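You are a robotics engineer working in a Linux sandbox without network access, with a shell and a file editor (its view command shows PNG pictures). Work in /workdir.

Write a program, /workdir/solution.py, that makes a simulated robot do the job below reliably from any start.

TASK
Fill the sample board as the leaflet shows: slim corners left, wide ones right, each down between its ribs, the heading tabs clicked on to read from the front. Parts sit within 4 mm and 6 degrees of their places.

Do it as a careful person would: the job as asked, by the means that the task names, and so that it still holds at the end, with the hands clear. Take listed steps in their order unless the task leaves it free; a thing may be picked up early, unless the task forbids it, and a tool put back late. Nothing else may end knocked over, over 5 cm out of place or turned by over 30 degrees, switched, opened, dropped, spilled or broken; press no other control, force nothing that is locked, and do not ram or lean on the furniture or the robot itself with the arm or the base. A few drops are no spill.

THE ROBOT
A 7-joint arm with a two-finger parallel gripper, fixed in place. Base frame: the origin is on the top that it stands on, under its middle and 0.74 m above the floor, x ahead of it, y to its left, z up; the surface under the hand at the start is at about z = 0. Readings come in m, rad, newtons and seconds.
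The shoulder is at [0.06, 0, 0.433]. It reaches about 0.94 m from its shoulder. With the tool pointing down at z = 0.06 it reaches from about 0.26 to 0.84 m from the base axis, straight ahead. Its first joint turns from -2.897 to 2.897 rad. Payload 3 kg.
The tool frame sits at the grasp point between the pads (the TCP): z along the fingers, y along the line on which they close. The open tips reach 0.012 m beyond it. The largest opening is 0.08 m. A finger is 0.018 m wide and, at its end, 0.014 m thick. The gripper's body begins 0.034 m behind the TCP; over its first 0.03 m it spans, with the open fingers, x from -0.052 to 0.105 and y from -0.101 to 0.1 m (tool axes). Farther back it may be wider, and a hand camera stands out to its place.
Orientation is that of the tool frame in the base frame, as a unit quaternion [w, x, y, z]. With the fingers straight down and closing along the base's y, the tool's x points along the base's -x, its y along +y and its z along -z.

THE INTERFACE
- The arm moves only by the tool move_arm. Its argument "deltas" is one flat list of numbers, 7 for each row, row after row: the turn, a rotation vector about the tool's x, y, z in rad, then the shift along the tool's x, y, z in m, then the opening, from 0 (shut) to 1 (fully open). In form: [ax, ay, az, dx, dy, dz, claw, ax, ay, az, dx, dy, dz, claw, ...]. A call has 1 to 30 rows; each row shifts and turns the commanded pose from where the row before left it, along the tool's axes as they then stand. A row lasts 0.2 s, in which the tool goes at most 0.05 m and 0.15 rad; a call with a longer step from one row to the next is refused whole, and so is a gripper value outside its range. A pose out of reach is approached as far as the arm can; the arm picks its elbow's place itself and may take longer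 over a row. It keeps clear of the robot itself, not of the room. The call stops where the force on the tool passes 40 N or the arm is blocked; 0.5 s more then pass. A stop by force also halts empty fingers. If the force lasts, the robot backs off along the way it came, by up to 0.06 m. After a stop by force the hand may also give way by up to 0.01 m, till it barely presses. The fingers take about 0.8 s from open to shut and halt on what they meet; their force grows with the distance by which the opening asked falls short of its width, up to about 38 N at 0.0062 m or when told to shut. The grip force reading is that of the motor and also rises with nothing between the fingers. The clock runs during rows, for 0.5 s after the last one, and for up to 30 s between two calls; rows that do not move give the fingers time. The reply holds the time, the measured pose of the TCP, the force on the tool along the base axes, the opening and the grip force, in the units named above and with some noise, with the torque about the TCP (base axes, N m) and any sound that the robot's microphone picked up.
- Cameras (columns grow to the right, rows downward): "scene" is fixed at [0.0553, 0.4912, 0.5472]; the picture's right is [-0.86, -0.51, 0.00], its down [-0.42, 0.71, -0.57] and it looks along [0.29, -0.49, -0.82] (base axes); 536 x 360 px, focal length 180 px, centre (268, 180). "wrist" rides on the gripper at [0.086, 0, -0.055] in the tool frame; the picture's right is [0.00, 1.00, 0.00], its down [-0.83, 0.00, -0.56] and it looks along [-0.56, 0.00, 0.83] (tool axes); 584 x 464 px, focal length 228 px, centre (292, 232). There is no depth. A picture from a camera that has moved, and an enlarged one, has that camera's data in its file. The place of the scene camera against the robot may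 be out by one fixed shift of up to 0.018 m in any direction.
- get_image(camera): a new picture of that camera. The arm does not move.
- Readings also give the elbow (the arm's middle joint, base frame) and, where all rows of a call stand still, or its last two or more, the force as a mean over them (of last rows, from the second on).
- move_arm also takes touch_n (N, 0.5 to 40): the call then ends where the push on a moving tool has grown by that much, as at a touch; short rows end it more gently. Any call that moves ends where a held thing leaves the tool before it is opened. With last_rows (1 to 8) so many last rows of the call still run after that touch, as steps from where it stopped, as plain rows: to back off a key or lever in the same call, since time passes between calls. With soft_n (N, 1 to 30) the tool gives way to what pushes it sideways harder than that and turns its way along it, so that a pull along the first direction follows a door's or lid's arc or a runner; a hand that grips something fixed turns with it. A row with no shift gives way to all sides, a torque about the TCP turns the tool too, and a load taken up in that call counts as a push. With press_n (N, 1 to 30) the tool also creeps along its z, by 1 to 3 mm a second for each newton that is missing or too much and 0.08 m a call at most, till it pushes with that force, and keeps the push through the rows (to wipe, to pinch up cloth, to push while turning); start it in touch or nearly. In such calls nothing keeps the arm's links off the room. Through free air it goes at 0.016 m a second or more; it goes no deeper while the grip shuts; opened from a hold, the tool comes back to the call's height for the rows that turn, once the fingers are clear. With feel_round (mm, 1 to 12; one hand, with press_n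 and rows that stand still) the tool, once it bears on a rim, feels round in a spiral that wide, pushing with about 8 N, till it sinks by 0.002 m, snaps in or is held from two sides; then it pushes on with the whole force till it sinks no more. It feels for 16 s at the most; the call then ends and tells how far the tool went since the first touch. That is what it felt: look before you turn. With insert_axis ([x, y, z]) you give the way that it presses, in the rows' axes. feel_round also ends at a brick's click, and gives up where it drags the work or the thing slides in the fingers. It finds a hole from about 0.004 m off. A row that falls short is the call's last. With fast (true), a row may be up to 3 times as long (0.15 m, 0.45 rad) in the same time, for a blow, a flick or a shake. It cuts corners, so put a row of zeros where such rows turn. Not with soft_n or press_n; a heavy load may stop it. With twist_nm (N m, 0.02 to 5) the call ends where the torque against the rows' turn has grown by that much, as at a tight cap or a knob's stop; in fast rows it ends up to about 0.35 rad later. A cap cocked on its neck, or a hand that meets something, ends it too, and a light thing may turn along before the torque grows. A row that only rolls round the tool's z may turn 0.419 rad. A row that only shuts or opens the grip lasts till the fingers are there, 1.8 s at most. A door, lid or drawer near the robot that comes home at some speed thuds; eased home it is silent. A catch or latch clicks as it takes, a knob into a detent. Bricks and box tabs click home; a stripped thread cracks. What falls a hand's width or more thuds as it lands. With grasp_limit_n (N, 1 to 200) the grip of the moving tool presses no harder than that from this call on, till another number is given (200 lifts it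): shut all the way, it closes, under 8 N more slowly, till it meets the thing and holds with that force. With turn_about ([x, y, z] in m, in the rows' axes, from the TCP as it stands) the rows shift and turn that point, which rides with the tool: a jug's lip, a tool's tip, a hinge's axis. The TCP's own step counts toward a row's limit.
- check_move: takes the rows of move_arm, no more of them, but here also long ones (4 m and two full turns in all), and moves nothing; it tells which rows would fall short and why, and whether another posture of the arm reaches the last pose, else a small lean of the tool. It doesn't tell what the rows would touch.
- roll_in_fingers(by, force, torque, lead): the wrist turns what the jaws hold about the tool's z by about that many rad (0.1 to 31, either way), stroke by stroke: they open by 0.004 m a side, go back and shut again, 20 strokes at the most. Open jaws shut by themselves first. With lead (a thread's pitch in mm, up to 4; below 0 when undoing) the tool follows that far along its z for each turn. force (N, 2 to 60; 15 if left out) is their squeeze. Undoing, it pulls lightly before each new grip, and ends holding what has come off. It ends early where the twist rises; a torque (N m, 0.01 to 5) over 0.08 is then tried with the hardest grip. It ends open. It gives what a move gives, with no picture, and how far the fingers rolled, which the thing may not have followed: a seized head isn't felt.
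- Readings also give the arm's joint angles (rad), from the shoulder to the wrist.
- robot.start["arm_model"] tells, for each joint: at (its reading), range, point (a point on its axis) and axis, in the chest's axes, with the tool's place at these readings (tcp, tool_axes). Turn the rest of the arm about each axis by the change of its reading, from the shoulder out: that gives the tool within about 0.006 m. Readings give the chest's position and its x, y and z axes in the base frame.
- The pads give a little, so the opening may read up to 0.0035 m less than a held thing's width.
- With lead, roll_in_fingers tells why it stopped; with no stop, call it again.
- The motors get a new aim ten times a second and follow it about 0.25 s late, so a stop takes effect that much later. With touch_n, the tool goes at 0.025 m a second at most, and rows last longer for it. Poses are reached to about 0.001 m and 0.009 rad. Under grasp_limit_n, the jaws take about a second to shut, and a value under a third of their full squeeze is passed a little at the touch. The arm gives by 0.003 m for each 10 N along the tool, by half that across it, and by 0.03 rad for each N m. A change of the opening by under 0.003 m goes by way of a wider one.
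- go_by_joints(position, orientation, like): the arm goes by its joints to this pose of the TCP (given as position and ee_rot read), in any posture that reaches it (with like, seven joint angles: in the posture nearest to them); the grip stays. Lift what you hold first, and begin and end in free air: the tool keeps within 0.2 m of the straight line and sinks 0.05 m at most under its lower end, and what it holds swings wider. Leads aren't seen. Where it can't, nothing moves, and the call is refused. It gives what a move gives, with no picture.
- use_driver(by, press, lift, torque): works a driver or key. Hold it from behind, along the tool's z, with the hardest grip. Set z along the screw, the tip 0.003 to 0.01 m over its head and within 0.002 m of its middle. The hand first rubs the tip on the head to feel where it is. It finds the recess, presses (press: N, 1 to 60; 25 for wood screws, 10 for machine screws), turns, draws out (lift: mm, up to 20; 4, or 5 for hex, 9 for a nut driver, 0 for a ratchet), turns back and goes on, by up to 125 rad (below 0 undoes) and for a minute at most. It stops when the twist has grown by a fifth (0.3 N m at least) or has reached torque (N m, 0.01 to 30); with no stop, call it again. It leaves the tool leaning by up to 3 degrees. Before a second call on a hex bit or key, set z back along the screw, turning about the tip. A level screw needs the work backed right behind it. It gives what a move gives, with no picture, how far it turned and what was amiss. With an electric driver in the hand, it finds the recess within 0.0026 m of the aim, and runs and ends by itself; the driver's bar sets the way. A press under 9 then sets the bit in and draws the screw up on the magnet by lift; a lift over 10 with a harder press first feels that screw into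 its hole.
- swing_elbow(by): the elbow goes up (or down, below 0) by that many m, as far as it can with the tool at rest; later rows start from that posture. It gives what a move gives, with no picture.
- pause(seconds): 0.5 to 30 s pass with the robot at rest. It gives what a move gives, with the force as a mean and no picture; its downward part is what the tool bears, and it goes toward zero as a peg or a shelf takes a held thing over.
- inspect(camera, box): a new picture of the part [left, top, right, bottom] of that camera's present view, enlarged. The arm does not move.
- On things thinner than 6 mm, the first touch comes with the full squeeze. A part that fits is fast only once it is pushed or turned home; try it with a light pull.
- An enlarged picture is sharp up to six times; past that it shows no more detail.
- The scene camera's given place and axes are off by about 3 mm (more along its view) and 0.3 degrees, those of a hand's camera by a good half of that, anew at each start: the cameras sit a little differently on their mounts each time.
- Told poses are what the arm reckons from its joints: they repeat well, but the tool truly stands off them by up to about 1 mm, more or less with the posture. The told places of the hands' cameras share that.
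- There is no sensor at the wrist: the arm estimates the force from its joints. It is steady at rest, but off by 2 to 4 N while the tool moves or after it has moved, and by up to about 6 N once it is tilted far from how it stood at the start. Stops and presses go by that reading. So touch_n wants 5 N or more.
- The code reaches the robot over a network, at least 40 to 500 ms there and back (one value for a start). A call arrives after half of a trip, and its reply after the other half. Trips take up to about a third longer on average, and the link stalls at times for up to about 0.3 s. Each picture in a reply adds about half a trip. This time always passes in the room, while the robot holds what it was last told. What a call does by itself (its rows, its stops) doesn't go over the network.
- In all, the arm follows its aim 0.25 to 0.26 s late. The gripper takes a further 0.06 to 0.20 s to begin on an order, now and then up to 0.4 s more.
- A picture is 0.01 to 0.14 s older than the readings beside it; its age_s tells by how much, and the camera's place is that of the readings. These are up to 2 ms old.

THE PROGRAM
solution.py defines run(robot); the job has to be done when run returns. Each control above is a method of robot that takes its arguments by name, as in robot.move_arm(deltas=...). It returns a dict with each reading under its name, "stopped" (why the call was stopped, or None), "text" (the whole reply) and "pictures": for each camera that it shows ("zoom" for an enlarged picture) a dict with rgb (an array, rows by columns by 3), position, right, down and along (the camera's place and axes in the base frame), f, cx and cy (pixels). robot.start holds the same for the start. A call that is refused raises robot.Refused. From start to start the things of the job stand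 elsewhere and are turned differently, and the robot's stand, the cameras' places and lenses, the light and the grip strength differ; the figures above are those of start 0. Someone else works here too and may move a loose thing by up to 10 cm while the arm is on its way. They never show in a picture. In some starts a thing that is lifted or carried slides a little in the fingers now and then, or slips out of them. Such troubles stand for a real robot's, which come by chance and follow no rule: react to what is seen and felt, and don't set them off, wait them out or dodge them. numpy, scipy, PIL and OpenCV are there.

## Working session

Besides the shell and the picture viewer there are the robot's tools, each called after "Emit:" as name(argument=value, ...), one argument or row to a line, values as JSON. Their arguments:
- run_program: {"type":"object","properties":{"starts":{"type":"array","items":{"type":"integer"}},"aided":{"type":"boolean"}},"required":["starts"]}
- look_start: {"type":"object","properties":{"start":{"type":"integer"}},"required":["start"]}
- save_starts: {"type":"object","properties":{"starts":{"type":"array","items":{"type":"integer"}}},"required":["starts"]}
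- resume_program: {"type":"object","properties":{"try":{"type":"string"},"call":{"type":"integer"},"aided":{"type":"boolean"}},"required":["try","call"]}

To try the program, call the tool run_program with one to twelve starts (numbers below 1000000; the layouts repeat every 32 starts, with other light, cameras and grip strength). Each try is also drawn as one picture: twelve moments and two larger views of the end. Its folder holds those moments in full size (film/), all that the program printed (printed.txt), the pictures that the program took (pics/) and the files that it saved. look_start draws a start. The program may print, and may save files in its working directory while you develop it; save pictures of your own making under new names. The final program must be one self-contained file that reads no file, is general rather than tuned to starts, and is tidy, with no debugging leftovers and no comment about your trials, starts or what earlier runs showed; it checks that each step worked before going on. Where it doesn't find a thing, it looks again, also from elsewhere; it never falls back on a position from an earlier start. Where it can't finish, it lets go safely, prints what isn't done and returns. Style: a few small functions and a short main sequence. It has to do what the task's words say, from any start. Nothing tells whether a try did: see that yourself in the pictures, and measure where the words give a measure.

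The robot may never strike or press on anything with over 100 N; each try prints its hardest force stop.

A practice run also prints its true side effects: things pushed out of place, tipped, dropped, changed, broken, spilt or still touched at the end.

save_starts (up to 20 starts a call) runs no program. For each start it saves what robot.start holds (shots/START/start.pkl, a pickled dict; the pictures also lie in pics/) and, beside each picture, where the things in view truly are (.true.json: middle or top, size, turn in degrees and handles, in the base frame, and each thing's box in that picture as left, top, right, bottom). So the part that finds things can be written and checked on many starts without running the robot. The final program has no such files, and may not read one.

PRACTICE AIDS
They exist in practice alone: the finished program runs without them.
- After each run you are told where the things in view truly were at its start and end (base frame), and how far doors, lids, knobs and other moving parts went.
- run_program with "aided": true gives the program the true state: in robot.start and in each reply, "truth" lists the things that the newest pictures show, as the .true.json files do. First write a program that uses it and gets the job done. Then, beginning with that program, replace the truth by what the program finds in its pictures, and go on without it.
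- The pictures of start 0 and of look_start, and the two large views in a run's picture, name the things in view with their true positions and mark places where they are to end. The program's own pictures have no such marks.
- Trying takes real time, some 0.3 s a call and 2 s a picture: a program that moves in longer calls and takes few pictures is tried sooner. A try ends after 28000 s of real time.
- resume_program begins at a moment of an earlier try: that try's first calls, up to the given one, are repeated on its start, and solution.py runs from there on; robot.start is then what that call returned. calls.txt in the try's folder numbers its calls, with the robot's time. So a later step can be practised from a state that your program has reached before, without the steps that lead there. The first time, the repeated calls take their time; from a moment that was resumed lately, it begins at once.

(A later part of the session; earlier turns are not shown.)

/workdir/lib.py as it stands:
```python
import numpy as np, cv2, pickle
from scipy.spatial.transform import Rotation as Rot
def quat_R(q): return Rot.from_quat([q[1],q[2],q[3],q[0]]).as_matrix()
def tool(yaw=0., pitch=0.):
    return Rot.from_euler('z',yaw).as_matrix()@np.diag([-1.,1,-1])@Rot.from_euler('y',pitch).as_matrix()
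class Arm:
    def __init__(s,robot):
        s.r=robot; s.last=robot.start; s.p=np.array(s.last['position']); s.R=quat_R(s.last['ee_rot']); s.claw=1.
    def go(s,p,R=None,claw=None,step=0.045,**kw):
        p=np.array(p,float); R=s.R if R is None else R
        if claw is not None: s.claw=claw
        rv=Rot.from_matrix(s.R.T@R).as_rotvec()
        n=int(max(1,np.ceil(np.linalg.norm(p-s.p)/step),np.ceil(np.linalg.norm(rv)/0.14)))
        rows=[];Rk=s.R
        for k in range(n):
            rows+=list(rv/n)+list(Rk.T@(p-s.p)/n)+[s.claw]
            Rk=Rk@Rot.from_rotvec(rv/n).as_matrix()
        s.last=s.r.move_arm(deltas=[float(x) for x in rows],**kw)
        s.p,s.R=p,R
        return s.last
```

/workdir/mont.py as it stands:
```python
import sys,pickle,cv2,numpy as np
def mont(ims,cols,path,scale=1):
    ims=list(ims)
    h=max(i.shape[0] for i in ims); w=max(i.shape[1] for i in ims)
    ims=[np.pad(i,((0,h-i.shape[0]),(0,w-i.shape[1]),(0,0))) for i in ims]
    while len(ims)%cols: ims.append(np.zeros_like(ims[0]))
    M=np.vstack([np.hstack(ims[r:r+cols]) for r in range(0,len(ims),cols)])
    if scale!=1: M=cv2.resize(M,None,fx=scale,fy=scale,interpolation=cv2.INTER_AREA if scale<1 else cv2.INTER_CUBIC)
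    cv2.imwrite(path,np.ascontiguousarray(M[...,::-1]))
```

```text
truly, at the start (base frame, m): sample board middle [0.344, 0.331, 0.011], turned -91.0 degrees; slim black corner sample middle [0.298, 0.095, 0.009], turned -90.0 degrees; slim white corner sample middle [0.356, 0.581, 0.009], turned -107.0 degrees; slim gold corner sample middle [0.268, -0.081, 0.009], turned -60.0 degrees; slim brown corner sample middle [0.278, 0.703, 0.009], turned -68.0 degrees; slim red corner sample middle [0.443, 0.583, 0.009], turned -87.0 degrees; medium black corner sample middle [0.184, 0.092, 0.009], turned -96.0 degrees; medium white corner sample middle [0.244, 0.585, 0.009], turned -88.0 degrees; medium gold corner sample middle [0.441, 0.707, 0.009], turned -90.0 degrees; medium brown corner sample middle [0.441, 0.084, 0.009], turned -89.0 degrees; medium red corner sample middle [0.371, 0.087, 0.009], turned -94.0 degrees; wide black corner sample middle [0.453, -0.057, 0.009], turned -100.0 degrees; wide white corner sample middle [0.369, 0.708, 0.009], turned -92.0 degrees; wide gold corner sample middle [0.509, 0.083, 0.009], turned -87.0 degrees; wide brown corner sample middle [0.521, 0.698, 0.009], turned -83.0 degrees; wide red corner sample middle [0.509, 0.584, 0.009], turned -89.0 degrees
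truly, at the end (base frame, m): sample board middle [0.344, 0.331, 0.011], turned -91.0 degrees; slim black corner sample middle [0.298, 0.095, 0.009], turned -90.0 degrees; slim white corner sample middle [0.356, 0.581, 0.009], turned -107.0 degrees; slim gold corner sample middle [0.268, -0.081, 0.009], turned -60.0 degrees; slim brown corner sample middle [0.278, 0.703, 0.009], turned -68.0 degrees; slim red corner sample middle [0.443, 0.583, 0.009], turned -87.0 degrees; medium black corner sample middle [0.184, 0.092, 0.009], turned -96.0 degrees; medium white corner sample middle [0.244, 0.585, 0.009], turned -88.0 degrees; medium gold corner sample middle [0.441, 0.707, 0.009], turned -90.0 degrees; medium brown corner sample middle [0.441, 0.084, 0.009], turned -89.0 degrees; medium red corner sample middle [0.371, 0.087, 0.009], turned -94.0 degrees; wide black corner sample middle [0.453, -0.057, 0.009], turned -100.0 degrees; wide white corner sample middle [0.369, 0.708, 0.009], turned -92.0 degrees; wide gold corner sample middle [0.509, 0.083, 0.009], turned -87.0 degrees; wide brown corner sample middle [0.521, 0.698, 0.009], turned -83.0 degrees; wide red corner sample middle [0.509, 0.584, 0.009], turned -89.0 degrees
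[-0.0001  0.0005  0.0003] None [0.171, -0.284, -0.045, 2.585, 0.047, 1.279, 0.106] [0.051, -0.0051, 0.7588]
[-0.0007  0.0003  0.0002] None [0.44, 0.145, 0.246, 2.22, 0.271, 1.147, 0.55] [0.1638, 0.0709, 0.7339]
[-0.0007 -0.0001  0.0004] None [0.473, 0.031, 0.269, 2.55, 0.721, 0.607, 1.152] [0.13, 0.0599, 0.7458]
[-0.0005 -0.0002  0.0004] None [0.538, 0.147, 0.387, 2.339, -0.262, 1.049, -0.284] [0.1488, 0.0892, 0.7343]
[-0.0002  0.0003  0.0007] None [0.545, -0.051, 0.429, 2.644, -0.707, 0.6, -1.108] [0.093, 0.06, 0.752]
[ 0.0001 -0.0002 -0.0002] None [0.473, 0.141, 0.349, 2.285, -0.208, 1.005, -0.318] [0.155, 0.0801, 0.735]
[-0.0009 -0.      0.0001] None [0.812, 0.656, 0.311, 1.595, 0.182, 1.11, 1.0] [0.2171, 0.202, 0.6359]
[-0.0007 -0.0005 -0.0002] None [0.764, 1.105, 0.201, 0.709, 0.054, 1.531, 0.885] [0.2791, 0.232, 0.503]
[0.     0.0002 0.0008] None [0.143, 0.129, -0.03, 2.285, 0.049, 1.028, 0.101] [0.1811, 0.0152, 0.7361]
[-0.0005  0.0008  0.0002] None [0.155, -0.049, -0.01, 2.585, 0.089, 1.096, 0.103] [0.126, 0.01, 0.753]

start 10: the program ran to its end; ended at 30 s after 21 calls; force stops 0; side effects: none; picture: runs/010_start10/film.png
truly, at the start (base frame, m): sample board middle [0.272, 0.28, 0.011], turned -86.0 degrees; slim black corner sample middle [0.229, 0.032, 0.009], turned -93.0 degrees; slim white corner sample middle [0.315, 0.53, 0.009], turned -93.0 degrees; slim gold corner sample middle [0.292, -0.113, 0.009], turned -93.0 degrees; slim brown corner sample middle [0.169, 0.688, 0.009], turned -102.0 degrees; slim red corner sample middle [0.393, 0.54, 0.009], turned -93.0 degrees; medium black corner sample middle [0.212, -0.084, 0.009], turned -86.0 degrees; medium white corner sample middle [0.214, 0.532, 0.009],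 turned 174.0 degrees; medium gold corner sample middle [0.391, 0.657, 0.009], turned -90.0 degrees; medium brown corner sample middle [0.391, 0.034, 0.009], turned -89.0 degrees; medium red corner sample middle [0.321, 0.037, 0.009], turned -94.0 degrees; wide black corner sample middle [0.397, -0.09, 0.009], turned -86.0 degrees; wide white corner sample middle [0.319, 0.658, 0.009], turned -92.0 degrees; wide gold corner sample middle [0.459, 0.033, 0.009], turned -87.0 degrees; wide brown corner sample middle [0.47, 0.693, 0.009], turned -94.0 degrees; wide red corner sample middle [0.459, 0.534, 0.009], turned -89.0 degrees
truly, at the end (base frame, m): sample board middle [0.272, 0.28, 0.011], turned -86.0 degrees; slim black corner sample middle [0.229, 0.032, 0.009], turned -93.0 degrees; slim white corner sample middle [0.315, 0.53, 0.009], turned -93.0 degrees; slim gold corner sample middle [0.292, -0.113, 0.009], turned -93.0 degrees; slim brown corner sample middle [0.169, 0.688, 0.009], turned -102.0 degrees; slim red corner sample middle [0.393, 0.54, 0.009], turned -93.0 degrees; medium black corner sample middle [0.212, -0.084, 0.009], turned -86.0 degrees; medium white corner sample middle [0.214, 0.532, 0.009], turned 174.0 degrees; medium gold corner sample middle [0.391, 0.657, 0.009], turned -90.0 degrees; medium brown corner sample middle [0.391, 0.034, 0.009], turned -89.0 degrees; medium red corner sample middle [0.321, 0.037, 0.009], turned -94.0 degrees; wide black corner sample middle [0.397, -0.09, 0.009], turned -86.0 degrees; wide white corner sample middle [0.319, 0.658, 0.009], turned -92.0 degrees; wide gold corner sample middle [0.459, 0.033, 0.009], turned -87.0 degrees; wide brown corner sample middle [0.47, 0.693, 0.009], turned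 -94.0 degrees; wide red corner sample middle [0.459, 0.534, 0.009], turned -89.0 degrees
[0.0002 0.0002 0.0002] None [0.375, -0.29, -0.25, 2.583, 0.0, 1.281, 0.148] [0.055, -0.024, 0.759]
[-0.0005  0.     -0.0001] None [0.649, -0.073, 0.066, 2.492, 0.298, 1.108, 0.457] [0.1041, 0.0401, 0.7539]
[-0.0005 -0.0003  0.0003] None [0.66, -0.182, 0.126, 2.796, 0.782, 0.614, 1.049] [0.0721, 0.0231, 0.759]
[-0.0002  0.0005  0.0002] None [0.754, -0.08, 0.246, 2.623, -0.195, 0.967, -0.337] [0.0859, 0.052, 0.7541]
[-0.      0.0004  0.0006] None [0.916, -0.284, 0.155, 2.904, -0.691, 0.578, -1.114] [0.0441, -0.0001, 0.759]
[-0.0003  0.0003  0.0002] None [0.777, -0.086, 0.103, 2.566, -0.166, 0.937, -0.37] [0.0928, 0.0439, 0.7549]
[-0.0012  0.0005  0.0001] None [1.004, 0.408, 0.185, 1.972, 0.34, 0.984, 0.887] [0.1552, 0.177, 0.6909]
[-0.0015  0.0015  0.0004] None [0.867, 0.663, 0.08, 1.471, 0.188, 1.216, 0.778] [0.223, 0.202, 0.6309]
[0.0003 0.0018 0.0007] None [0.319, -0.002, -0.258, 2.457, -0.007, 0.99, -0.007] [0.142, 0.0051, 0.7492]
[-0.0005  0.0013  0.0008] None [0.368, -0.202, -0.321, 2.747, -0.073, 1.084, 0.047] [0.081, -0.0199, 0.7581]

start 18: the program ran to its end; ended at 29 s after 21 calls; force stops 0; side effects: none; picture: runs/010_start18/film.png
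truly, at the start (base frame, m): sample board middle [0.361, 0.132, 0.011], turned -88.0 degrees; slim black corner sample middle [0.261, -0.107, 0.009], turned -88.0 degrees; slim white corner sample middle [0.37, 0.393, 0.009], turned -89.0 degrees; slim gold corner sample middle [0.372, -0.237, 0.009], turned -91.0 degrees; slim brown corner sample middle [0.166, 0.419, 0.009], turned -56.0 degrees; slim red corner sample middle [0.443, 0.383, 0.009], turned -87.0 degrees; medium white corner sample middle [0.284, 0.371, 0.009], turned -92.0 degrees; medium gold corner sample middle [0.456, 0.531, 0.009], turned -81.0 degrees; medium brown corner sample middle [0.441, -0.116, 0.009], turned -89.0 degrees; medium red corner sample middle [0.371, -0.113, 0.009], turned -94.0 degrees; wide black corner sample middle [0.451, -0.265, 0.009], turned -78.0 degrees; wide white corner sample middle [0.369, 0.508, 0.009], turned -92.0 degrees; wide gold corner sample middle [0.513, -0.138, 0.009], turned -85.0 degrees; wide brown corner sample middle [0.549, 0.545, 0.009], turned 82.0 degrees; wide red corner sample middle [0.509, 0.384, 0.009], turned -89.0 degrees; green heading tab middle [0.572, -0.254, 0.007], turned -107.0 degrees
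truly, at the end (base frame, m): sample board middle [0.361, 0.132, 0.011], turned -88.0 degrees; slim black corner sample middle [0.261, -0.107, 0.009], turned -88.0 degrees; slim white corner sample middle [0.37, 0.393, 0.009], turned -89.0 degrees; slim gold corner sample middle [0.372, -0.237, 0.009], turned -91.0 degrees; slim brown corner sample middle [0.166, 0.419, 0.009], turned -56.0 degrees; slim red corner sample middle [0.443, 0.383, 0.009], turned -87.0 degrees; medium black corner sample middle [0.294, -0.236, 0.009], turned -97.0 degrees; medium white corner sample middle [0.284, 0.371, 0.009], turned -92.0 degrees; medium gold corner sample middle [0.456, 0.531, 0.009], turned -81.0 degrees; medium brown corner sample middle [0.441, -0.116, 0.009], turned -89.0 degrees; medium red corner sample middle [0.371, -0.113, 0.009], turned -94.0 degrees; wide black corner sample middle [0.451, -0.265, 0.009], turned -78.0 degrees; wide white corner sample middle [0.369, 0.508, 0.009], turned -92.0 degrees; wide gold corner sample middle [0.513, -0.138, 0.009], turned -85.0 degrees; wide brown corner sample middle [0.549, 0.545, 0.009], turned 82.0 degrees; wide red corner sample middle [0.509, 0.384, 0.009], turned -89.0 degrees
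[0.0004 0.0002 0.    ] None [0.904, -0.379, -0.768, 2.573, -0.168, 1.304, 0.311] [0.0671, -0.0839, 0.7489]
[0.0004 0.0007 0.    ] None [1.051, -0.077, -0.737, 2.463, 0.079, 1.173, 0.241] [0.1259, 0.0041, 0.7529]
[ 0.0005 -0.0005  0.0004] None [0.969, -0.218, -0.74, 2.763, 0.351, 0.717, 0.937] [0.1011, -0.039, 0.7551]
[ 0.0005 -0.0005  0.    ] None [1.14, -0.227, -0.627, 2.751, -0.559, 0.929, -0.476] [0.1012, -0.026, 0.7562]
[-0.      0.0006  0.0001] None [0.988, -0.496, -0.637, 3.033, -1.265, 0.593, -1.255] [0.0498, -0.1041, 0.7429]
[ 0.0001 -0.      0.0003] None [1.066, -0.182, -0.632, 2.644, -0.44, 0.894, -0.564] [0.107, -0.0159, 0.7562]
[-0.0001  0.0006 -0.0001] None [1.311, 0.236, -0.431, 2.236, 0.463, 1.019, 0.534] [0.1311, 0.1331, 0.7229]
[0.0006 0.0004 0.0003] None [1.063, 0.586, -0.476, 1.663, 0.447, 1.248, 0.38] [0.2082, 0.1879, 0.655]
[0.0005 0.0008 0.0006] None [0.595, 0.361, -0.864, 2.122, 0.208, 1.084, -0.438] [0.2288, 0.039, 0.7099]
[0.0004 0.0008 0.0002] None [0.674, 0.124, -0.963, 2.435, -0.07, 1.107, -0.3] [0.1689, 0.001, 0.7409]

start 24: the program ran to its end; ended at 31 s after 21 calls; force stops 0; side effects: none; picture: runs/010_start24/film.png
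truly, at the start (base frame, m): sample board middle [0.292, 0.279, 0.011], turned -90.0 degrees; slim black corner sample middle [0.214, 0.032, 0.009], turned -97.0 degrees; slim white corner sample middle [0.35, 0.535, 0.009], turned -81.0 degrees; slim gold corner sample middle [0.359, -0.078, 0.009], turned -87.0 degrees; slim brown corner sample middle [0.232, 0.652, 0.009], turned -116.0 degrees; slim red corner sample middle [0.441, 0.531, 0.009], turned -88.0 degrees; medium black corner sample middle [0.181, -0.094, 0.009], turned 35.0 degrees; medium white corner sample middle [0.203, 0.516, 0.009], turned -100.0 degrees; medium gold corner sample middle [0.441, 0.657, 0.009], turned -90.0 degrees; medium brown corner sample middle [0.441, 0.034, 0.009], turned -89.0 degrees; medium red corner sample middle [0.371, 0.037, 0.009], turned -94.0 degrees; wide black corner sample middle [0.454, -0.093, 0.009], turned -92.0 degrees; wide white corner sample middle [0.369, 0.658, 0.009], turned -92.0 degrees; wide gold corner sample middle [0.508, 0.023, 0.009], turned -92.0 degrees; wide brown corner sample middle [0.517, 0.68, 0.009], turned -98.0 degrees; wide red corner sample middle [0.509, 0.534, 0.009], turned -89.0 degrees
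truly, at the end (base frame, m): sample board middle [0.292, 0.279, 0.011], turned -90.0 degrees; slim black corner sample middle [0.214, 0.032, 0.009], turned -97.0 degrees; slim white corner sample middle [0.35, 0.535, 0.009], turned -81.0 degrees; slim gold corner sample middle [0.359, -0.078, 0.009], turned -87.0 degrees; slim brown corner sample middle [0.232, 0.652, 0.009], turned -116.0 degrees; slim red corner sample middle [0.441, 0.531, 0.009], turned -88.0 degrees; medium black corner sample middle [0.181, -0.094, 0.009], turned 35.0 degrees; medium white corner sample middle [0.203, 0.516, 0.009], turned -100.0 degrees; medium gold corner sample middle [0.441, 0.657, 0.009], turned -90.0 degrees; medium brown corner sample middle [0.441, 0.034, 0.009], turned -89.0 degrees; medium red corner sample middle [0.371, 0.037, 0.009], turned -94.0 degrees; wide black corner sample middle [0.454, -0.093, 0.009], turned -92.0 degrees; wide white corner sample middle [0.369, 0.658, 0.009], turned -92.0 degrees; wide gold corner sample middle [0.508, 0.023, 0.009], turned -92.0 degrees; wide brown corner sample middle [0.517, 0.68, 0.009], turned -98.0 degrees; wide red corner sample middle [0.509, 0.534, 0.009], turned -89.0 degrees
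[ 0.     -0.0003 -0.0003] None [0.654, -0.318, -0.525, 2.578, -0.079, 1.292, 0.223] [0.061, -0.052, 0.7549]
[-0.0006  0.0001 -0.0002] None [0.906, -0.045, -0.236, 2.459, 0.291, 1.11, 0.487] [0.116, 0.04, 0.752]
[0.0002 0.     0.    ] None [0.897, -0.154, -0.161, 2.773, 0.731, 0.572, 1.107] [0.0901, 0.0171, 0.7579]
[ 0.0001  0.0004 -0.0002] None [0.963, -0.051, -0.017, 2.588, -0.208, 0.97, -0.305] [0.0989, 0.0539, 0.753]
[-0.0006  0.0003  0.0007] None [0.988, -0.243, 0.024, 2.861, -0.733, 0.6, -1.063] [0.0608, 0.0049, 0.7598]
[-0.0004 -0.0003  0.0001] None [0.857, -0.059, -0.03, 2.536, -0.164, 0.939, -0.356] [0.1041, 0.047, 0.7529]
[-0.0014  0.0005 -0.0002] None [1.079, 0.436, 0.038, 1.915, 0.403, 1.016, 0.86] [0.156, 0.185, 0.6849]
[-0.0011  0.0009  0.001 ] None [0.93, 0.702, -0.08, 1.403, 0.291, 1.251, 0.74] [0.2251, 0.2098, 0.6209]
[0.0005 0.0019 0.0005] None [0.436, 0.0, -0.412, 2.456, 0.007, 0.984, 0.017] [0.1421, 0.002, 0.749]
[0.0003 0.0015 0.0006] None [0.482, -0.208, -0.471, 2.74, -0.08, 1.086, 0.099] [0.084, -0.03, 0.7569]

start 27: the program ran to its end; ended at 31 s after 21 calls; force stops 0; side effects: none; picture: runs/010_start27/film.png
truly, at the start (base frame, m): sample board middle [0.27, 0.283, 0.011], turned -90.0 degrees; slim black corner sample middle [0.201, 0.024, 0.009], turned -99.0 degrees; slim white corner sample middle [0.278, 0.525, 0.009], turned -101.0 degrees; slim gold corner sample middle [0.317, -0.11, 0.009], turned -90.0 degrees; slim brown corner sample middle [0.193, 0.668, 0.009], turned -95.0 degrees; slim red corner sample middle [0.38, 0.525, 0.009], turned -82.0 degrees; medium black corner sample middle [0.234, -0.121, 0.009], turned -103.0 degrees; medium white corner sample middle [0.193, 0.521, 0.009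], turned -89.0 degrees; medium gold corner sample middle [0.391, 0.657, 0.009], turned -90.0 degrees; medium brown corner sample middle [0.391, 0.034, 0.009], turned -89.0 degrees; medium red corner sample middle [0.321, 0.028, 0.009], turned -92.0 degrees; wide black corner sample middle [0.398, -0.11, 0.009], turned -83.0 degrees; wide white corner sample middle [0.319, 0.658, 0.009], turned -92.0 degrees; wide gold corner sample middle [0.459, 0.033, 0.009], turned -87.0 degrees; wide brown corner sample middle [0.467, 0.674, 0.009], turned -102.0 degrees; wide red corner sample middle [0.459, 0.534, 0.009], turned -89.0 degrees
truly, at the end (base frame, m): sample board middle [0.27, 0.283, 0.011], turned -90.0 degrees; slim black corner sample middle [0.201, 0.024, 0.009], turned -99.0 degrees; slim white corner sample middle [0.278, 0.525, 0.009], turned -101.0 degrees; slim gold corner sample middle [0.317, -0.11, 0.009], turned -90.0 degrees; slim brown corner sample middle [0.193, 0.668, 0.009], turned -95.0 degrees; slim red corner sample middle [0.38, 0.525, 0.009], turned -82.0 degrees; medium black corner sample middle [0.234, -0.121, 0.009], turned -103.0 degrees; medium white corner sample middle [0.193, 0.521, 0.009], turned -89.0 degrees; medium gold corner sample middle [0.391, 0.657, 0.009], turned -90.0 degrees; medium brown corner sample middle [0.391, 0.034, 0.009], turned -89.0 degrees; medium red corner sample middle [0.321, 0.028, 0.009], turned -92.0 degrees; wide black corner sample middle [0.398, -0.11, 0.009], turned -83.0 degrees; wide white corner sample middle [0.319, 0.658, 0.009], turned -92.0 degrees; wide gold corner sample middle [0.459, 0.033, 0.009], turned -87.0 degrees; wide brown corner sample middle [0.467, 0.674, 0.009],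 turned -102.0 degrees; wide red corner sample middle [0.459, 0.534, 0.009], turned -89.0 degrees
[-0.0002  0.0007  0.0004] None [0.578, -0.311, -0.447, 2.581, -0.056, 1.286, 0.204] [0.058, -0.0442, 0.7571]
[-0.0003  0.0005 -0.0002] None [0.843, -0.086, -0.134, 2.51, 0.312, 1.091, 0.51] [0.105, 0.0341, 0.7551]
[-0.0003 -0.0009  0.    ] None [0.918, -0.194, -0.126, 2.822, 0.759, 0.548, 1.134] [0.0798, 0.009, 0.7591]
[ 0.      0.0001 -0.0001] None [0.988, -0.07, 0.009, 2.613, -0.187, 0.979, -0.274] [0.0919, 0.0508, 0.7541]
[-0.0006  0.0003  0.0004] None [1.1, -0.262, -0.021, 2.875, -0.726, 0.635, -1.007] [0.0611, -0.0021, 0.76]
[-0.0003  0.0002  0.0006] None [0.955, -0.086, -0.08, 2.564, -0.159, 0.948, -0.311] [0.0968, 0.0411, 0.755]
[-0.0012 -0.0002 -0.0001] None [1.148, 0.419, 0.002, 1.943, 0.435, 1.0, 0.871] [0.1441, 0.1858, 0.6881]
[-0.001   0.0005  0.0004] None [0.991, 0.665, -0.12, 1.47, 0.325, 1.223, 0.744] [0.2099, 0.2119, 0.6311]
[0.0005 0.0018 0.0004] None [0.496, -0.065, -0.463, 2.529, -0.024, 0.97, 0.052] [0.124, -0.0069, 0.753]
[0.0005 0.0012 0.0001] None [0.538, -0.283, -0.525, 2.806, -0.127, 1.084, 0.154] [0.064, -0.046, 0.7561]

start 28: the program ran to its end; ended at 30 s after 21 calls; force stops 1, the hardest at 40 N; side effects: none; picture: runs/010_start28/film.png
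truly, at the start (base frame, m): sample board middle [0.354, -0.066, 0.011], turned -95.0 degrees; slim white corner sample middle [0.373, 0.186, 0.009], turned -92.0 degrees; slim brown corner sample middle [0.223, 0.313, 0.009], turned -118.0 degrees; slim red corner sample middle [0.443, 0.183, 0.009], turned -87.0 degrees; medium black corner sample middle [0.191, -0.369, 0.009], turned -112.0 degrees; medium white corner sample middle [0.283, 0.178, 0.009], turned -89.0 degrees; medium gold corner sample middle [0.441, 0.307, 0.009], turned -90.0 degrees; wide white corner sample middle [0.369, 0.308, 0.009], turned -92.0 degrees; wide brown corner sample middle [0.525, 0.344, 0.009], turned -107.0 degrees; wide red corner sample middle [0.509, 0.184, 0.009], turned -89.0 degrees; blue heading tab middle [0.631, 0.223, 0.007], turned -98.0 degrees
truly, at the end (base frame, m): sample board middle [0.354, -0.066, 0.011], turned -95.0 degrees; slim black corner sample middle [0.283, -0.316, 0.009], turned -87.0 degrees; slim white corner sample middle [0.373, 0.186, 0.009], turned -92.0 degrees; slim gold corner sample middle [0.311, -0.438, 0.009], turned -110.0 degrees; slim brown corner sample middle [0.223, 0.313, 0.009], turned -118.0 degrees; slim red corner sample middle [0.443, 0.183, 0.009], turned -87.0 degrees; medium black corner sample middle [0.191, -0.369, 0.009], turned -112.0 degrees; medium white corner sample middle [0.283, 0.178, 0.009], turned -89.0 degrees; medium gold corner sample middle [0.441, 0.307, 0.009], turned -90.0 degrees; medium brown corner sample middle [0.441, -0.316, 0.009], turned -89.0 degrees; medium red corner sample middle [0.371, -0.313, 0.009], turned -94.0 degrees; wide white corner sample middle [0.369, 0.308, 0.009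], turned -92.0 degrees; wide gold corner sample middle [0.509, -0.317, 0.009], turned -87.0 degrees; wide brown corner sample middle [0.525, 0.344, 0.009], turned -107.0 degrees; wide red corner sample middle [0.509, 0.184, 0.009], turned -89.0 degrees; green heading tab middle [0.524, -0.482, 0.007], turned -117.0 degrees
[-0.0003  0.      0.0005] None [0.41, -0.295, -0.286, 2.585, -0.007, 1.281, 0.157] [0.054, -0.028, 0.7578]
[ 0.0005 -0.0006  0.0001] None [0.258, -0.131, -0.442, 2.532, -0.096, 1.178, -0.026] [0.1011, -0.0259, 0.756]
[ 0.0002 -0.0001  0.0005] None [0.211, -0.195, -0.552, 2.738, 0.229, 0.878, 0.6] [0.076, -0.0411, 0.7571]
[ 0.0006  0.0005 -0.0003] None [0.319, -0.38, -0.438, 2.932, -0.815, 0.812, -0.754] [0.026, -0.048, 0.7539]
[ 0.0111 -0.0014  0.0002] None [-0.965, -1.623, 1.651, 3.033, 1.506, 1.243, -2.745] [-0.052, 0.306, 0.41]
[-0.0092 -0.045   0.0001] None [-1.66, -1.424, 1.454, 2.602, 1.094, 1.496, -1.602] [0.169, 0.303, 0.4892]
[ 1.804e-01 -7.930e-02  1.000e-04] None [-1.702, -1.377, 1.534, 2.122, 1.431, 1.904, 0.12] [0.1818, 0.2959, 0.4969]
[ 0.0941 -0.1784 -0.0039] stopped in row 5: the force on the tool passed its limit at 40 N (the readings are from after the stop); the commanded pose is now the measured one [-2.143, -1.388, 1.557, 1.735, 1.398, 1.881, 0.042] [0.297, 0.2161, 0.4919]
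[-0.2378 -0.0237 -0.0012] None [-2.714, -1.391, 1.496, 2.279, 1.093, 1.665, -1.079] [0.376, 0.054, 0.4951]
[-0.202   0.0561  0.0025] None [-2.539, -1.374, 1.52, 2.574, 0.932, 1.632, -1.169] [0.3611, 0.1069, 0.4991]

start 30: the program ran to its end; ended at 27 s after 21 calls; force stops 0; side effects: none; picture: runs/010_start30/film.png
truly, at the start (base frame, m): sample board middle [0.288, 0.238, 0.011], turned -92.0 degrees; slim black corner sample middle [0.209, -0.017, 0.009], turned -119.0 degrees; slim white corner sample middle [0.352, 0.49, 0.009], turned -83.0 degrees; slim gold corner sample middle [0.361, -0.17, 0.009], turned -103.0 degrees; slim brown corner sample middle [0.27, 0.63, 0.009], turned -64.0 degrees; slim red corner sample middle [0.428, 0.475, 0.009], turned -91.0 degrees; medium black corner sample middle [0.245, -0.167, 0.009], turned -50.0 degrees; medium white corner sample middle [0.262, 0.478, 0.009], turned -102.0 degrees; medium gold corner sample middle [0.441, 0.607, 0.009], turned -90.0 degrees; medium brown corner sample middle [0.441, -0.016, 0.009], turned -89.0 degrees; medium red corner sample middle [0.371, -0.013, 0.009], turned -94.0 degrees; wide black corner sample middle [0.439, -0.137, 0.009], turned -90.0 degrees; wide white corner sample middle [0.369, 0.608, 0.009], turned -92.0 degrees; wide gold corner sample middle [0.521, -0.054, 0.009], turned -93.0 degrees; wide brown corner sample middle [0.524, 0.619, 0.009], turned -95.0 degrees; wide red corner sample middle [0.521, 0.491, 0.009], turned -90.0 degrees
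truly, at the end (base frame, m): sample board middle [0.288, 0.238, 0.011], turned -92.0 degrees; slim black corner sample middle [0.209, -0.017, 0.009], turned -119.0 degrees; slim white corner sample middle [0.352, 0.49, 0.009], turned -83.0 degrees; slim gold corner sample middle [0.361, -0.17, 0.009], turned -103.0 degrees; slim brown corner sample middle [0.27, 0.63, 0.009], turned -64.0 degrees; slim red corner sample middle [0.428, 0.475, 0.009], turned -91.0 degrees; medium black corner sample middle [0.245, -0.167, 0.009], turned -50.0 degrees; medium white corner sample middle [0.262, 0.478, 0.009], turned -102.0 degrees; medium gold corner sample middle [0.441, 0.607, 0.009], turned -90.0 degrees; medium brown corner sample middle [0.441, -0.016, 0.009], turned -89.0 degrees; medium red corner sample middle [0.371, -0.013, 0.009], turned -94.0 degrees; wide black corner sample middle [0.439, -0.137, 0.009], turned -90.0 degrees; wide white corner sample middle [0.369, 0.608, 0.009], turned -92.0 degrees; wide gold corner sample middle [0.521, -0.054, 0.009], turned -93.0 degrees; wide brown corner sample middle [0.524, 0.619, 0.009], turned -95.0 degrees; wide red corner sample middle [0.521, 0.491, 0.009], turned -90.0 degrees
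[0. 0. 0.] None [0.548, -0.305, -0.422, 2.58, -0.045, 1.286, 0.194] [0.058, -0.0411, 0.757]
[-0.0006 -0.0001 -0.0003] None [0.763, -0.129, -0.175, 2.557, 0.269, 1.103, 0.459] [0.0988, 0.017, 0.7569]
[-0.0007 -0.0005  0.0003] None [0.747, -0.246, -0.096, 2.868, 0.717, 0.586, 1.073] [0.068, -0.0041, 0.7599]
[-0.0003 -0.0005  0.0001] None [0.935, -0.141, -0.052, 2.697, -0.227, 0.956, -0.318] [0.085, 0.0269, 0.7568]
[-0.0002 -0.0003  0.0005] None [0.97, -0.353, -0.021, 2.967, -0.761, 0.607, -1.066] [0.0439, -0.0268, 0.7579]
[-0.0001 -0.0003  0.0004] None [0.831, -0.147, -0.072, 2.635, -0.194, 0.929, -0.363] [0.088, 0.0219, 0.7578]
[-0.0004  0.0006 -0.0002] None [1.058, 0.349, 0.019, 2.053, 0.422, 0.974, 0.836] [0.1499, 0.1619, 0.702]
[-0.0005  0.      0.    ] None [0.909, 0.593, -0.108, 1.588, 0.302, 1.185, 0.702] [0.2171, 0.1871, 0.6492]
[-0.001   0.0001  0.0005] None [0.387, -0.042, -0.478, 2.503, -0.044, 0.972, -0.023] [0.13, -0.0132, 0.7522]
[-0.0001 -0.0003  0.0002] None [0.417, -0.257, -0.552, 2.779, -0.175, 1.089, 0.072] [0.0658, -0.0439, 0.7571]

start 31: the program ran to its end; ended at 27 s after 21 calls; force stops 0; side effects: none; picture: runs/010_start31/film.png
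truly, at the start (base frame, m): sample board middle [0.369, 0.036, 0.011], turned -91.0 degrees; slim white corner sample middle [0.348, 0.286, 0.009], turned -77.0 degrees; slim brown corner sample middle [0.268, 0.43, 0.009], turned -98.0 degrees; slim red corner sample middle [0.443, 0.283, 0.009], turned -87.0 degrees; medium white corner sample middle [0.216, 0.298, 0.009], turned -91.0 degrees; medium gold corner sample middle [0.451, 0.423, 0.009], turned -87.0 degrees; medium brown corner sample middle [0.441, -0.216, 0.009], turned -89.0 degrees; medium red corner sample middle [0.371, -0.213, 0.009], turned -94.0 degrees; wide white corner sample middle [0.369, 0.408, 0.009], turned -92.0 degrees; wide gold corner sample middle [0.509, -0.217, 0.009], turned -87.0 degrees; wide brown corner sample middle [0.551, 0.439, 0.009], turned -82.0 degrees; wide red corner sample middle [0.509, 0.284, 0.009], turned -89.0 degrees; green heading tab middle [0.635, -0.26, 0.007], turned -96.0 degrees; blue heading tab middle [0.647, 0.335, 0.007], turned -115.0 degrees; orange heading tab middle [0.527, -0.324, 0.007], turned -97.0 degrees; sample board leaflet middle [0.644, 0.035, 0.133], turned -90.0 degrees
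truly, at the end (base frame, m): sample board middle [0.369, 0.036, 0.011], turned -91.0 degrees; slim black corner sample middle [0.283, -0.218, 0.009], turned -92.0 degrees; slim white corner sample middle [0.348, 0.286, 0.009], turned -77.0 degrees; slim gold corner sample middle [0.357, -0.335, 0.009], turned -87.0 degrees; slim brown corner sample middle [0.268, 0.43, 0.009], turned -98.0 degrees; slim red corner sample middle [0.443, 0.283, 0.009], turned -87.0 degrees; medium black corner sample middle [0.195, -0.345, 0.009], turned -84.0 degrees; medium white corner sample middle [0.216, 0.298, 0.009], turned -91.0 degrees; medium gold corner sample middle [0.451, 0.423, 0.009], turned -87.0 degrees; medium brown corner sample middle [0.441, -0.216, 0.009], turned -89.0 degrees; medium red corner sample middle [0.371, -0.213, 0.009], turned -94.0 degrees; wide black corner sample middle [0.459, -0.355, 0.009], turned -95.0 degrees; wide white corner sample middle [0.369, 0.408, 0.009], turned -92.0 degrees; wide gold corner sample middle [0.509, -0.217, 0.009], turned -87.0 degrees; wide brown corner sample middle [0.551, 0.439, 0.009], turned -82.0 degrees; wide red corner sample middle [0.509, 0.284, 0.009], turned -89.0 degrees
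[-0.0005 -0.0001  0.    ] None [0.099, -0.284, 0.026, 2.587, 0.059, 1.279, 0.087] [0.05, 0.001, 0.759]
[-0.0003 -0.0002 -0.0001] None [0.075, -0.093, 0.003, 2.503, 0.044, 1.18, 0.065] [0.113, 0.004, 0.755]
[ 0.0008 -0.0004 -0.0001] None [0.012, -0.168, -0.035, 2.747, 0.445, 0.841, 0.653] [0.0879, -0.0021, 0.7581]
[-0.0004  0.      0.0001] None [0.18, -0.283, 0.08, 2.871, -0.485, 0.791, -0.744] [0.05, 0.005, 0.7591]
[ 0.0073 -0.0001  0.0005] None [0.801, -0.559, -0.709, 3.033, -1.222, 0.756, -1.059] [0.0189, -0.12, 0.734]
[-0.0005 -0.0322  0.0002] None [0.831, -0.246, -0.768, 2.67, -0.457, 0.942, -0.386] [0.089, -0.0531, 0.754]
[ 0.1284 -0.0313 -0.0004] None [1.051, 0.297, -0.583, 2.187, 0.572, 1.037, 0.579] [0.178, 0.1149, 0.715]
[ 0.0769 -0.1115 -0.0025] stopped in row 5: the arm was blocked (hand on something outside); the commanded pose is now the measured one [0.813, 0.555, -0.632, 1.784, 0.559, 1.213, 0.421] [0.2489, 0.1289, 0.6671]
[-0.1661 -0.049  -0.0041] None [0.454, 0.133, -1.162, 2.403, 0.061, 0.993, -0.279] [0.1601, -0.0351, 0.7419]
[-0.1508  0.0104 -0.0027] None [0.337, -0.269, -1.134, 2.67, -0.389, 1.14, 0.031] [0.037, -0.0871, 0.747]

start 17: the program ran to its end; ended at 33 s after 21 calls; force stops 0; side effects: none; picture: runs/010_start17/film.png
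truly, at the start (base frame, m): sample board middle [0.302, 0.231, 0.011], turned -90.0 degrees; slim black corner sample middle [0.296, -0.02, 0.009], turned -93.0 degrees; slim white corner sample middle [0.362, 0.487, 0.009], turned -86.0 degrees; slim gold corner sample middle [0.377, -0.149, 0.009], turned -95.0 degrees; slim brown corner sample middle [0.21, 0.6, 0.009], turned -83.0 degrees; slim red corner sample middle [0.443, 0.471, 0.009], turned -89.0 degrees; medium black corner sample middle [0.218, -0.055, 0.009], turned -86.0 degrees; medium white corner sample middle [0.23, 0.458, 0.009], turned -9.0 degrees; medium gold corner sample middle [0.449, 0.643, 0.009], turned -86.0 degrees; medium brown corner sample middle [0.441, -0.016, 0.009], turned -89.0 degrees; medium red corner sample middle [0.371, -0.013, 0.009], turned -94.0 degrees; wide black corner sample middle [0.461, -0.179, 0.009], turned -86.0 degrees; wide white corner sample middle [0.369, 0.608, 0.009], turned -92.0 degrees; wide gold corner sample middle [0.509, -0.034, 0.009], turned -88.0 degrees; wide brown corner sample middle [0.548, 0.638, 0.009], turned -87.0 degrees; wide red corner sample middle [0.509, 0.484, 0.009], turned -89.0 degrees
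truly, at the end (base frame, m): sample board middle [0.302, 0.231, 0.011], turned -90.0 degrees; slim black corner sample middle [0.296, -0.02, 0.009], turned -93.0 degrees; slim white corner sample middle [0.362, 0.487, 0.009], turned -86.0 degrees; slim gold corner sample middle [0.377, -0.149, 0.009], turned -95.0 degrees; slim brown corner sample middle [0.21, 0.6, 0.009], turned -83.0 degrees; slim red corner sample middle [0.443, 0.471, 0.009], turned -89.0 degrees; medium black corner sample middle [0.218, -0.055, 0.009], turned -86.0 degrees; medium white corner sample middle [0.23, 0.458, 0.009], turned -9.0 degrees; medium gold corner sample middle [0.449, 0.643, 0.009], turned -86.0 degrees; medium brown corner sample middle [0.441, -0.016, 0.009], turned -89.0 degrees; medium red corner sample middle [0.371, -0.013, 0.009], turned -94.0 degrees; wide black corner sample middle [0.461, -0.179, 0.009], turned -86.0 degrees; wide white corner sample middle [0.369, 0.608, 0.009], turned -92.0 degrees; wide gold corner sample middle [0.509, -0.034, 0.009], turned -88.0 degrees; wide brown corner sample middle [0.548, 0.638, 0.009], turned -87.0 degrees; wide red corner sample middle [0.509, 0.484, 0.009], turned -89.0 degrees
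[ 0.     -0.0005  0.0007] None [0.517, -0.305, -0.393, 2.583, -0.037, 1.285, 0.183] [0.0559, -0.0381, 0.7571]
[-0.0007  0.0001  0.0004] None [0.724, -0.103, -0.155, 2.522, 0.243, 1.121, 0.421] [0.1049, 0.023, 0.756]
[-0.0004 -0.0011  0.0005] None [0.759, -0.22, -0.159, 2.834, 0.66, 0.613, 1.047] [0.0769, -0.002, 0.7589]
[-0.0004  0.0001  0.0007] None [0.866, -0.138, -0.014, 2.691, -0.257, 0.944, -0.365] [0.0861, 0.0281, 0.7569]
[-0.0001 -0.0008  0.0004] None [0.935, -0.353, -0.054, 2.971, -0.815, 0.579, -1.114] [0.045, -0.0278, 0.7581]
[-0.0005 -0.0011  0.0001] None [0.819, -0.134, -0.093, 2.623, -0.216, 0.918, -0.417] [0.092, 0.023, 0.7571]
[-0.0004  0.      0.0007] None [1.047, 0.34, 0.016, 2.059, 0.407, 0.99, 0.796] [0.1501, 0.1591, 0.7029]
[-0.0006 -0.0005  0.0005] None [0.871, 0.602, -0.07, 1.569, 0.274, 1.197, 0.675] [0.2231, 0.1851, 0.6471]
[-0.0006  0.0002  0.0014] None [0.38, 0.026, -0.463, 2.421, -0.012, 0.993, -0.079] [0.1498, -0.0041, 0.7469]
[-0.0004  0.0002  0.0011] None [0.414, -0.183, -0.532, 2.709, -0.154, 1.089, 0.016] [0.088, -0.0331, 0.757]
```

```bash
cd /workdir; ls runs; cat runs/*_start7/printed.txt runs/*_start3/printed.txt
```

```text
002_start1
004_start0
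005_start0
006_start0
007_start0
008_start0
009_start0
010_start1
010_start10
010_start17
010_start18
010_start24
010_start27
010_start28
010_start3
010_start30
010_start31
010_start5
010_start7
[-0.0001  0.0005  0.0003] None [0.171, -0.284, -0.045, 2.585, 0.047, 1.279, 0.106] [0.051, -0.0051, 0.7588]
[-0.0007  0.0003  0.0002] None [0.44, 0.145, 0.246, 2.22, 0.271, 1.147, 0.55] [0.1638, 0.0709, 0.7339]
[-0.0007 -0.0001  0.0004] None [0.473, 0.031, 0.269, 2.55, 0.721, 0.607, 1.152] [0.13, 0.0599, 0.7458]
[-0.0005 -0.0002  0.0004] None [0.538, 0.147, 0.387, 2.339, -0.262, 1.049, -0.284] [0.1488, 0.0892, 0.7343]
[-0.0002  0.0003  0.0007] None [0.545, -0.051, 0.429, 2.644, -0.707, 0.6, -1.108] [0.093, 0.06, 0.752]
[ 0.0001 -0.0002 -0.0002] None [0.473, 0.141, 0.349, 2.285, -0.208, 1.005, -0.318] [0.155, 0.0801, 0.735]
[-0.0009 -0.      0.0001] None [0.812, 0.656, 0.311, 1.595, 0.182, 1.11, 1.0] [0.2171, 0.202, 0.6359]
[-0.0007 -0.0005 -0.0002] None [0.764, 1.105, 0.201, 0.709, 0.054, 1.531, 0.885] [0.2791, 0.232, 0.503]
[0.     0.0002 0.0008] None [0.143, 0.129, -0.03, 2.285, 0.049, 1.028, 0.101] [0.1811, 0.0152, 0.7361]
[-0.0005  0.0008  0.0002] None [0.155, -0.049, -0.01, 2.585, 0.089, 1.096, 0.103] [0.126, 0.01, 0.753]
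[-0.0004  0.0007 -0.0006] None [-0.175, -0.29, 0.302, 2.58, 0.122, 1.292, 0.033] [0.0502, 0.0271, 0.7581]
[ 0.0001 -0.0005  0.0001] None [-0.543, -0.051, -0.068, 2.456, 0.115, 1.18, 0.176] [0.114, -0.0391, 0.753]
[ 0.0002 -0.0006 -0.0002] None [-0.571, -0.15, -0.098, 2.735, 0.52, 0.778, 0.777] [0.0842, -0.0252, 0.7582]
[ 0.0002 -0.0004 -0.0005] None [-0.463, -0.192, 0.073, 2.772, -0.414, 0.85, -0.623] [0.081, -0.0041, 0.7589]
[ 0.0001 -0.0002 -0.0002] None [-1.29, -0.976, 1.482, 3.033, 1.314, 0.59, -2.936] [0.0678, 0.2701, 0.6161]
[-0.     -0.0002  0.0002] None [-1.887, -1.161, 1.482, 2.581, 0.956, 1.234, -1.644] [0.227, 0.2469, 0.566]
[-0.0008  0.0006 -0.0007] None [-1.861, -1.201, 1.599, 2.155, 1.271, 1.747, 0.023] [0.2229, 0.259, 0.5452]
[-0.0005  0.002  -0.0001] None [-2.426, -1.25, 1.684, 1.611, 1.253, 1.749, -0.007] [0.3419, 0.1372, 0.524]
[0.0569 0.0505 0.0004] None [-2.861, -1.255, 1.574, 2.068, 1.061, 1.606, -0.902] [0.372, 0.004, 0.531]
[0.057  0.0486 0.0002] None [-2.674, -1.286, 1.562, 2.37, 0.935, 1.637, -1.004] [0.3681, 0.0629, 0.5231]
```

```bash
cd /workdir
cat > t.py <<'E'
from geo import *
import glob
ims=[]
for s in (1,3,7,10,18,24,27,30,31,17):
    V=pickle.load(open(f'runs/010_start{s}/views.pkl','rb'))['views']
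    ims+= [V[0]['rgb'],V[9 if s not in (31,3) else 2]['rgb']]
mont(ims,5,'v/a.png',0.68)
E
python3 t.py
```

```text
(no output)
```

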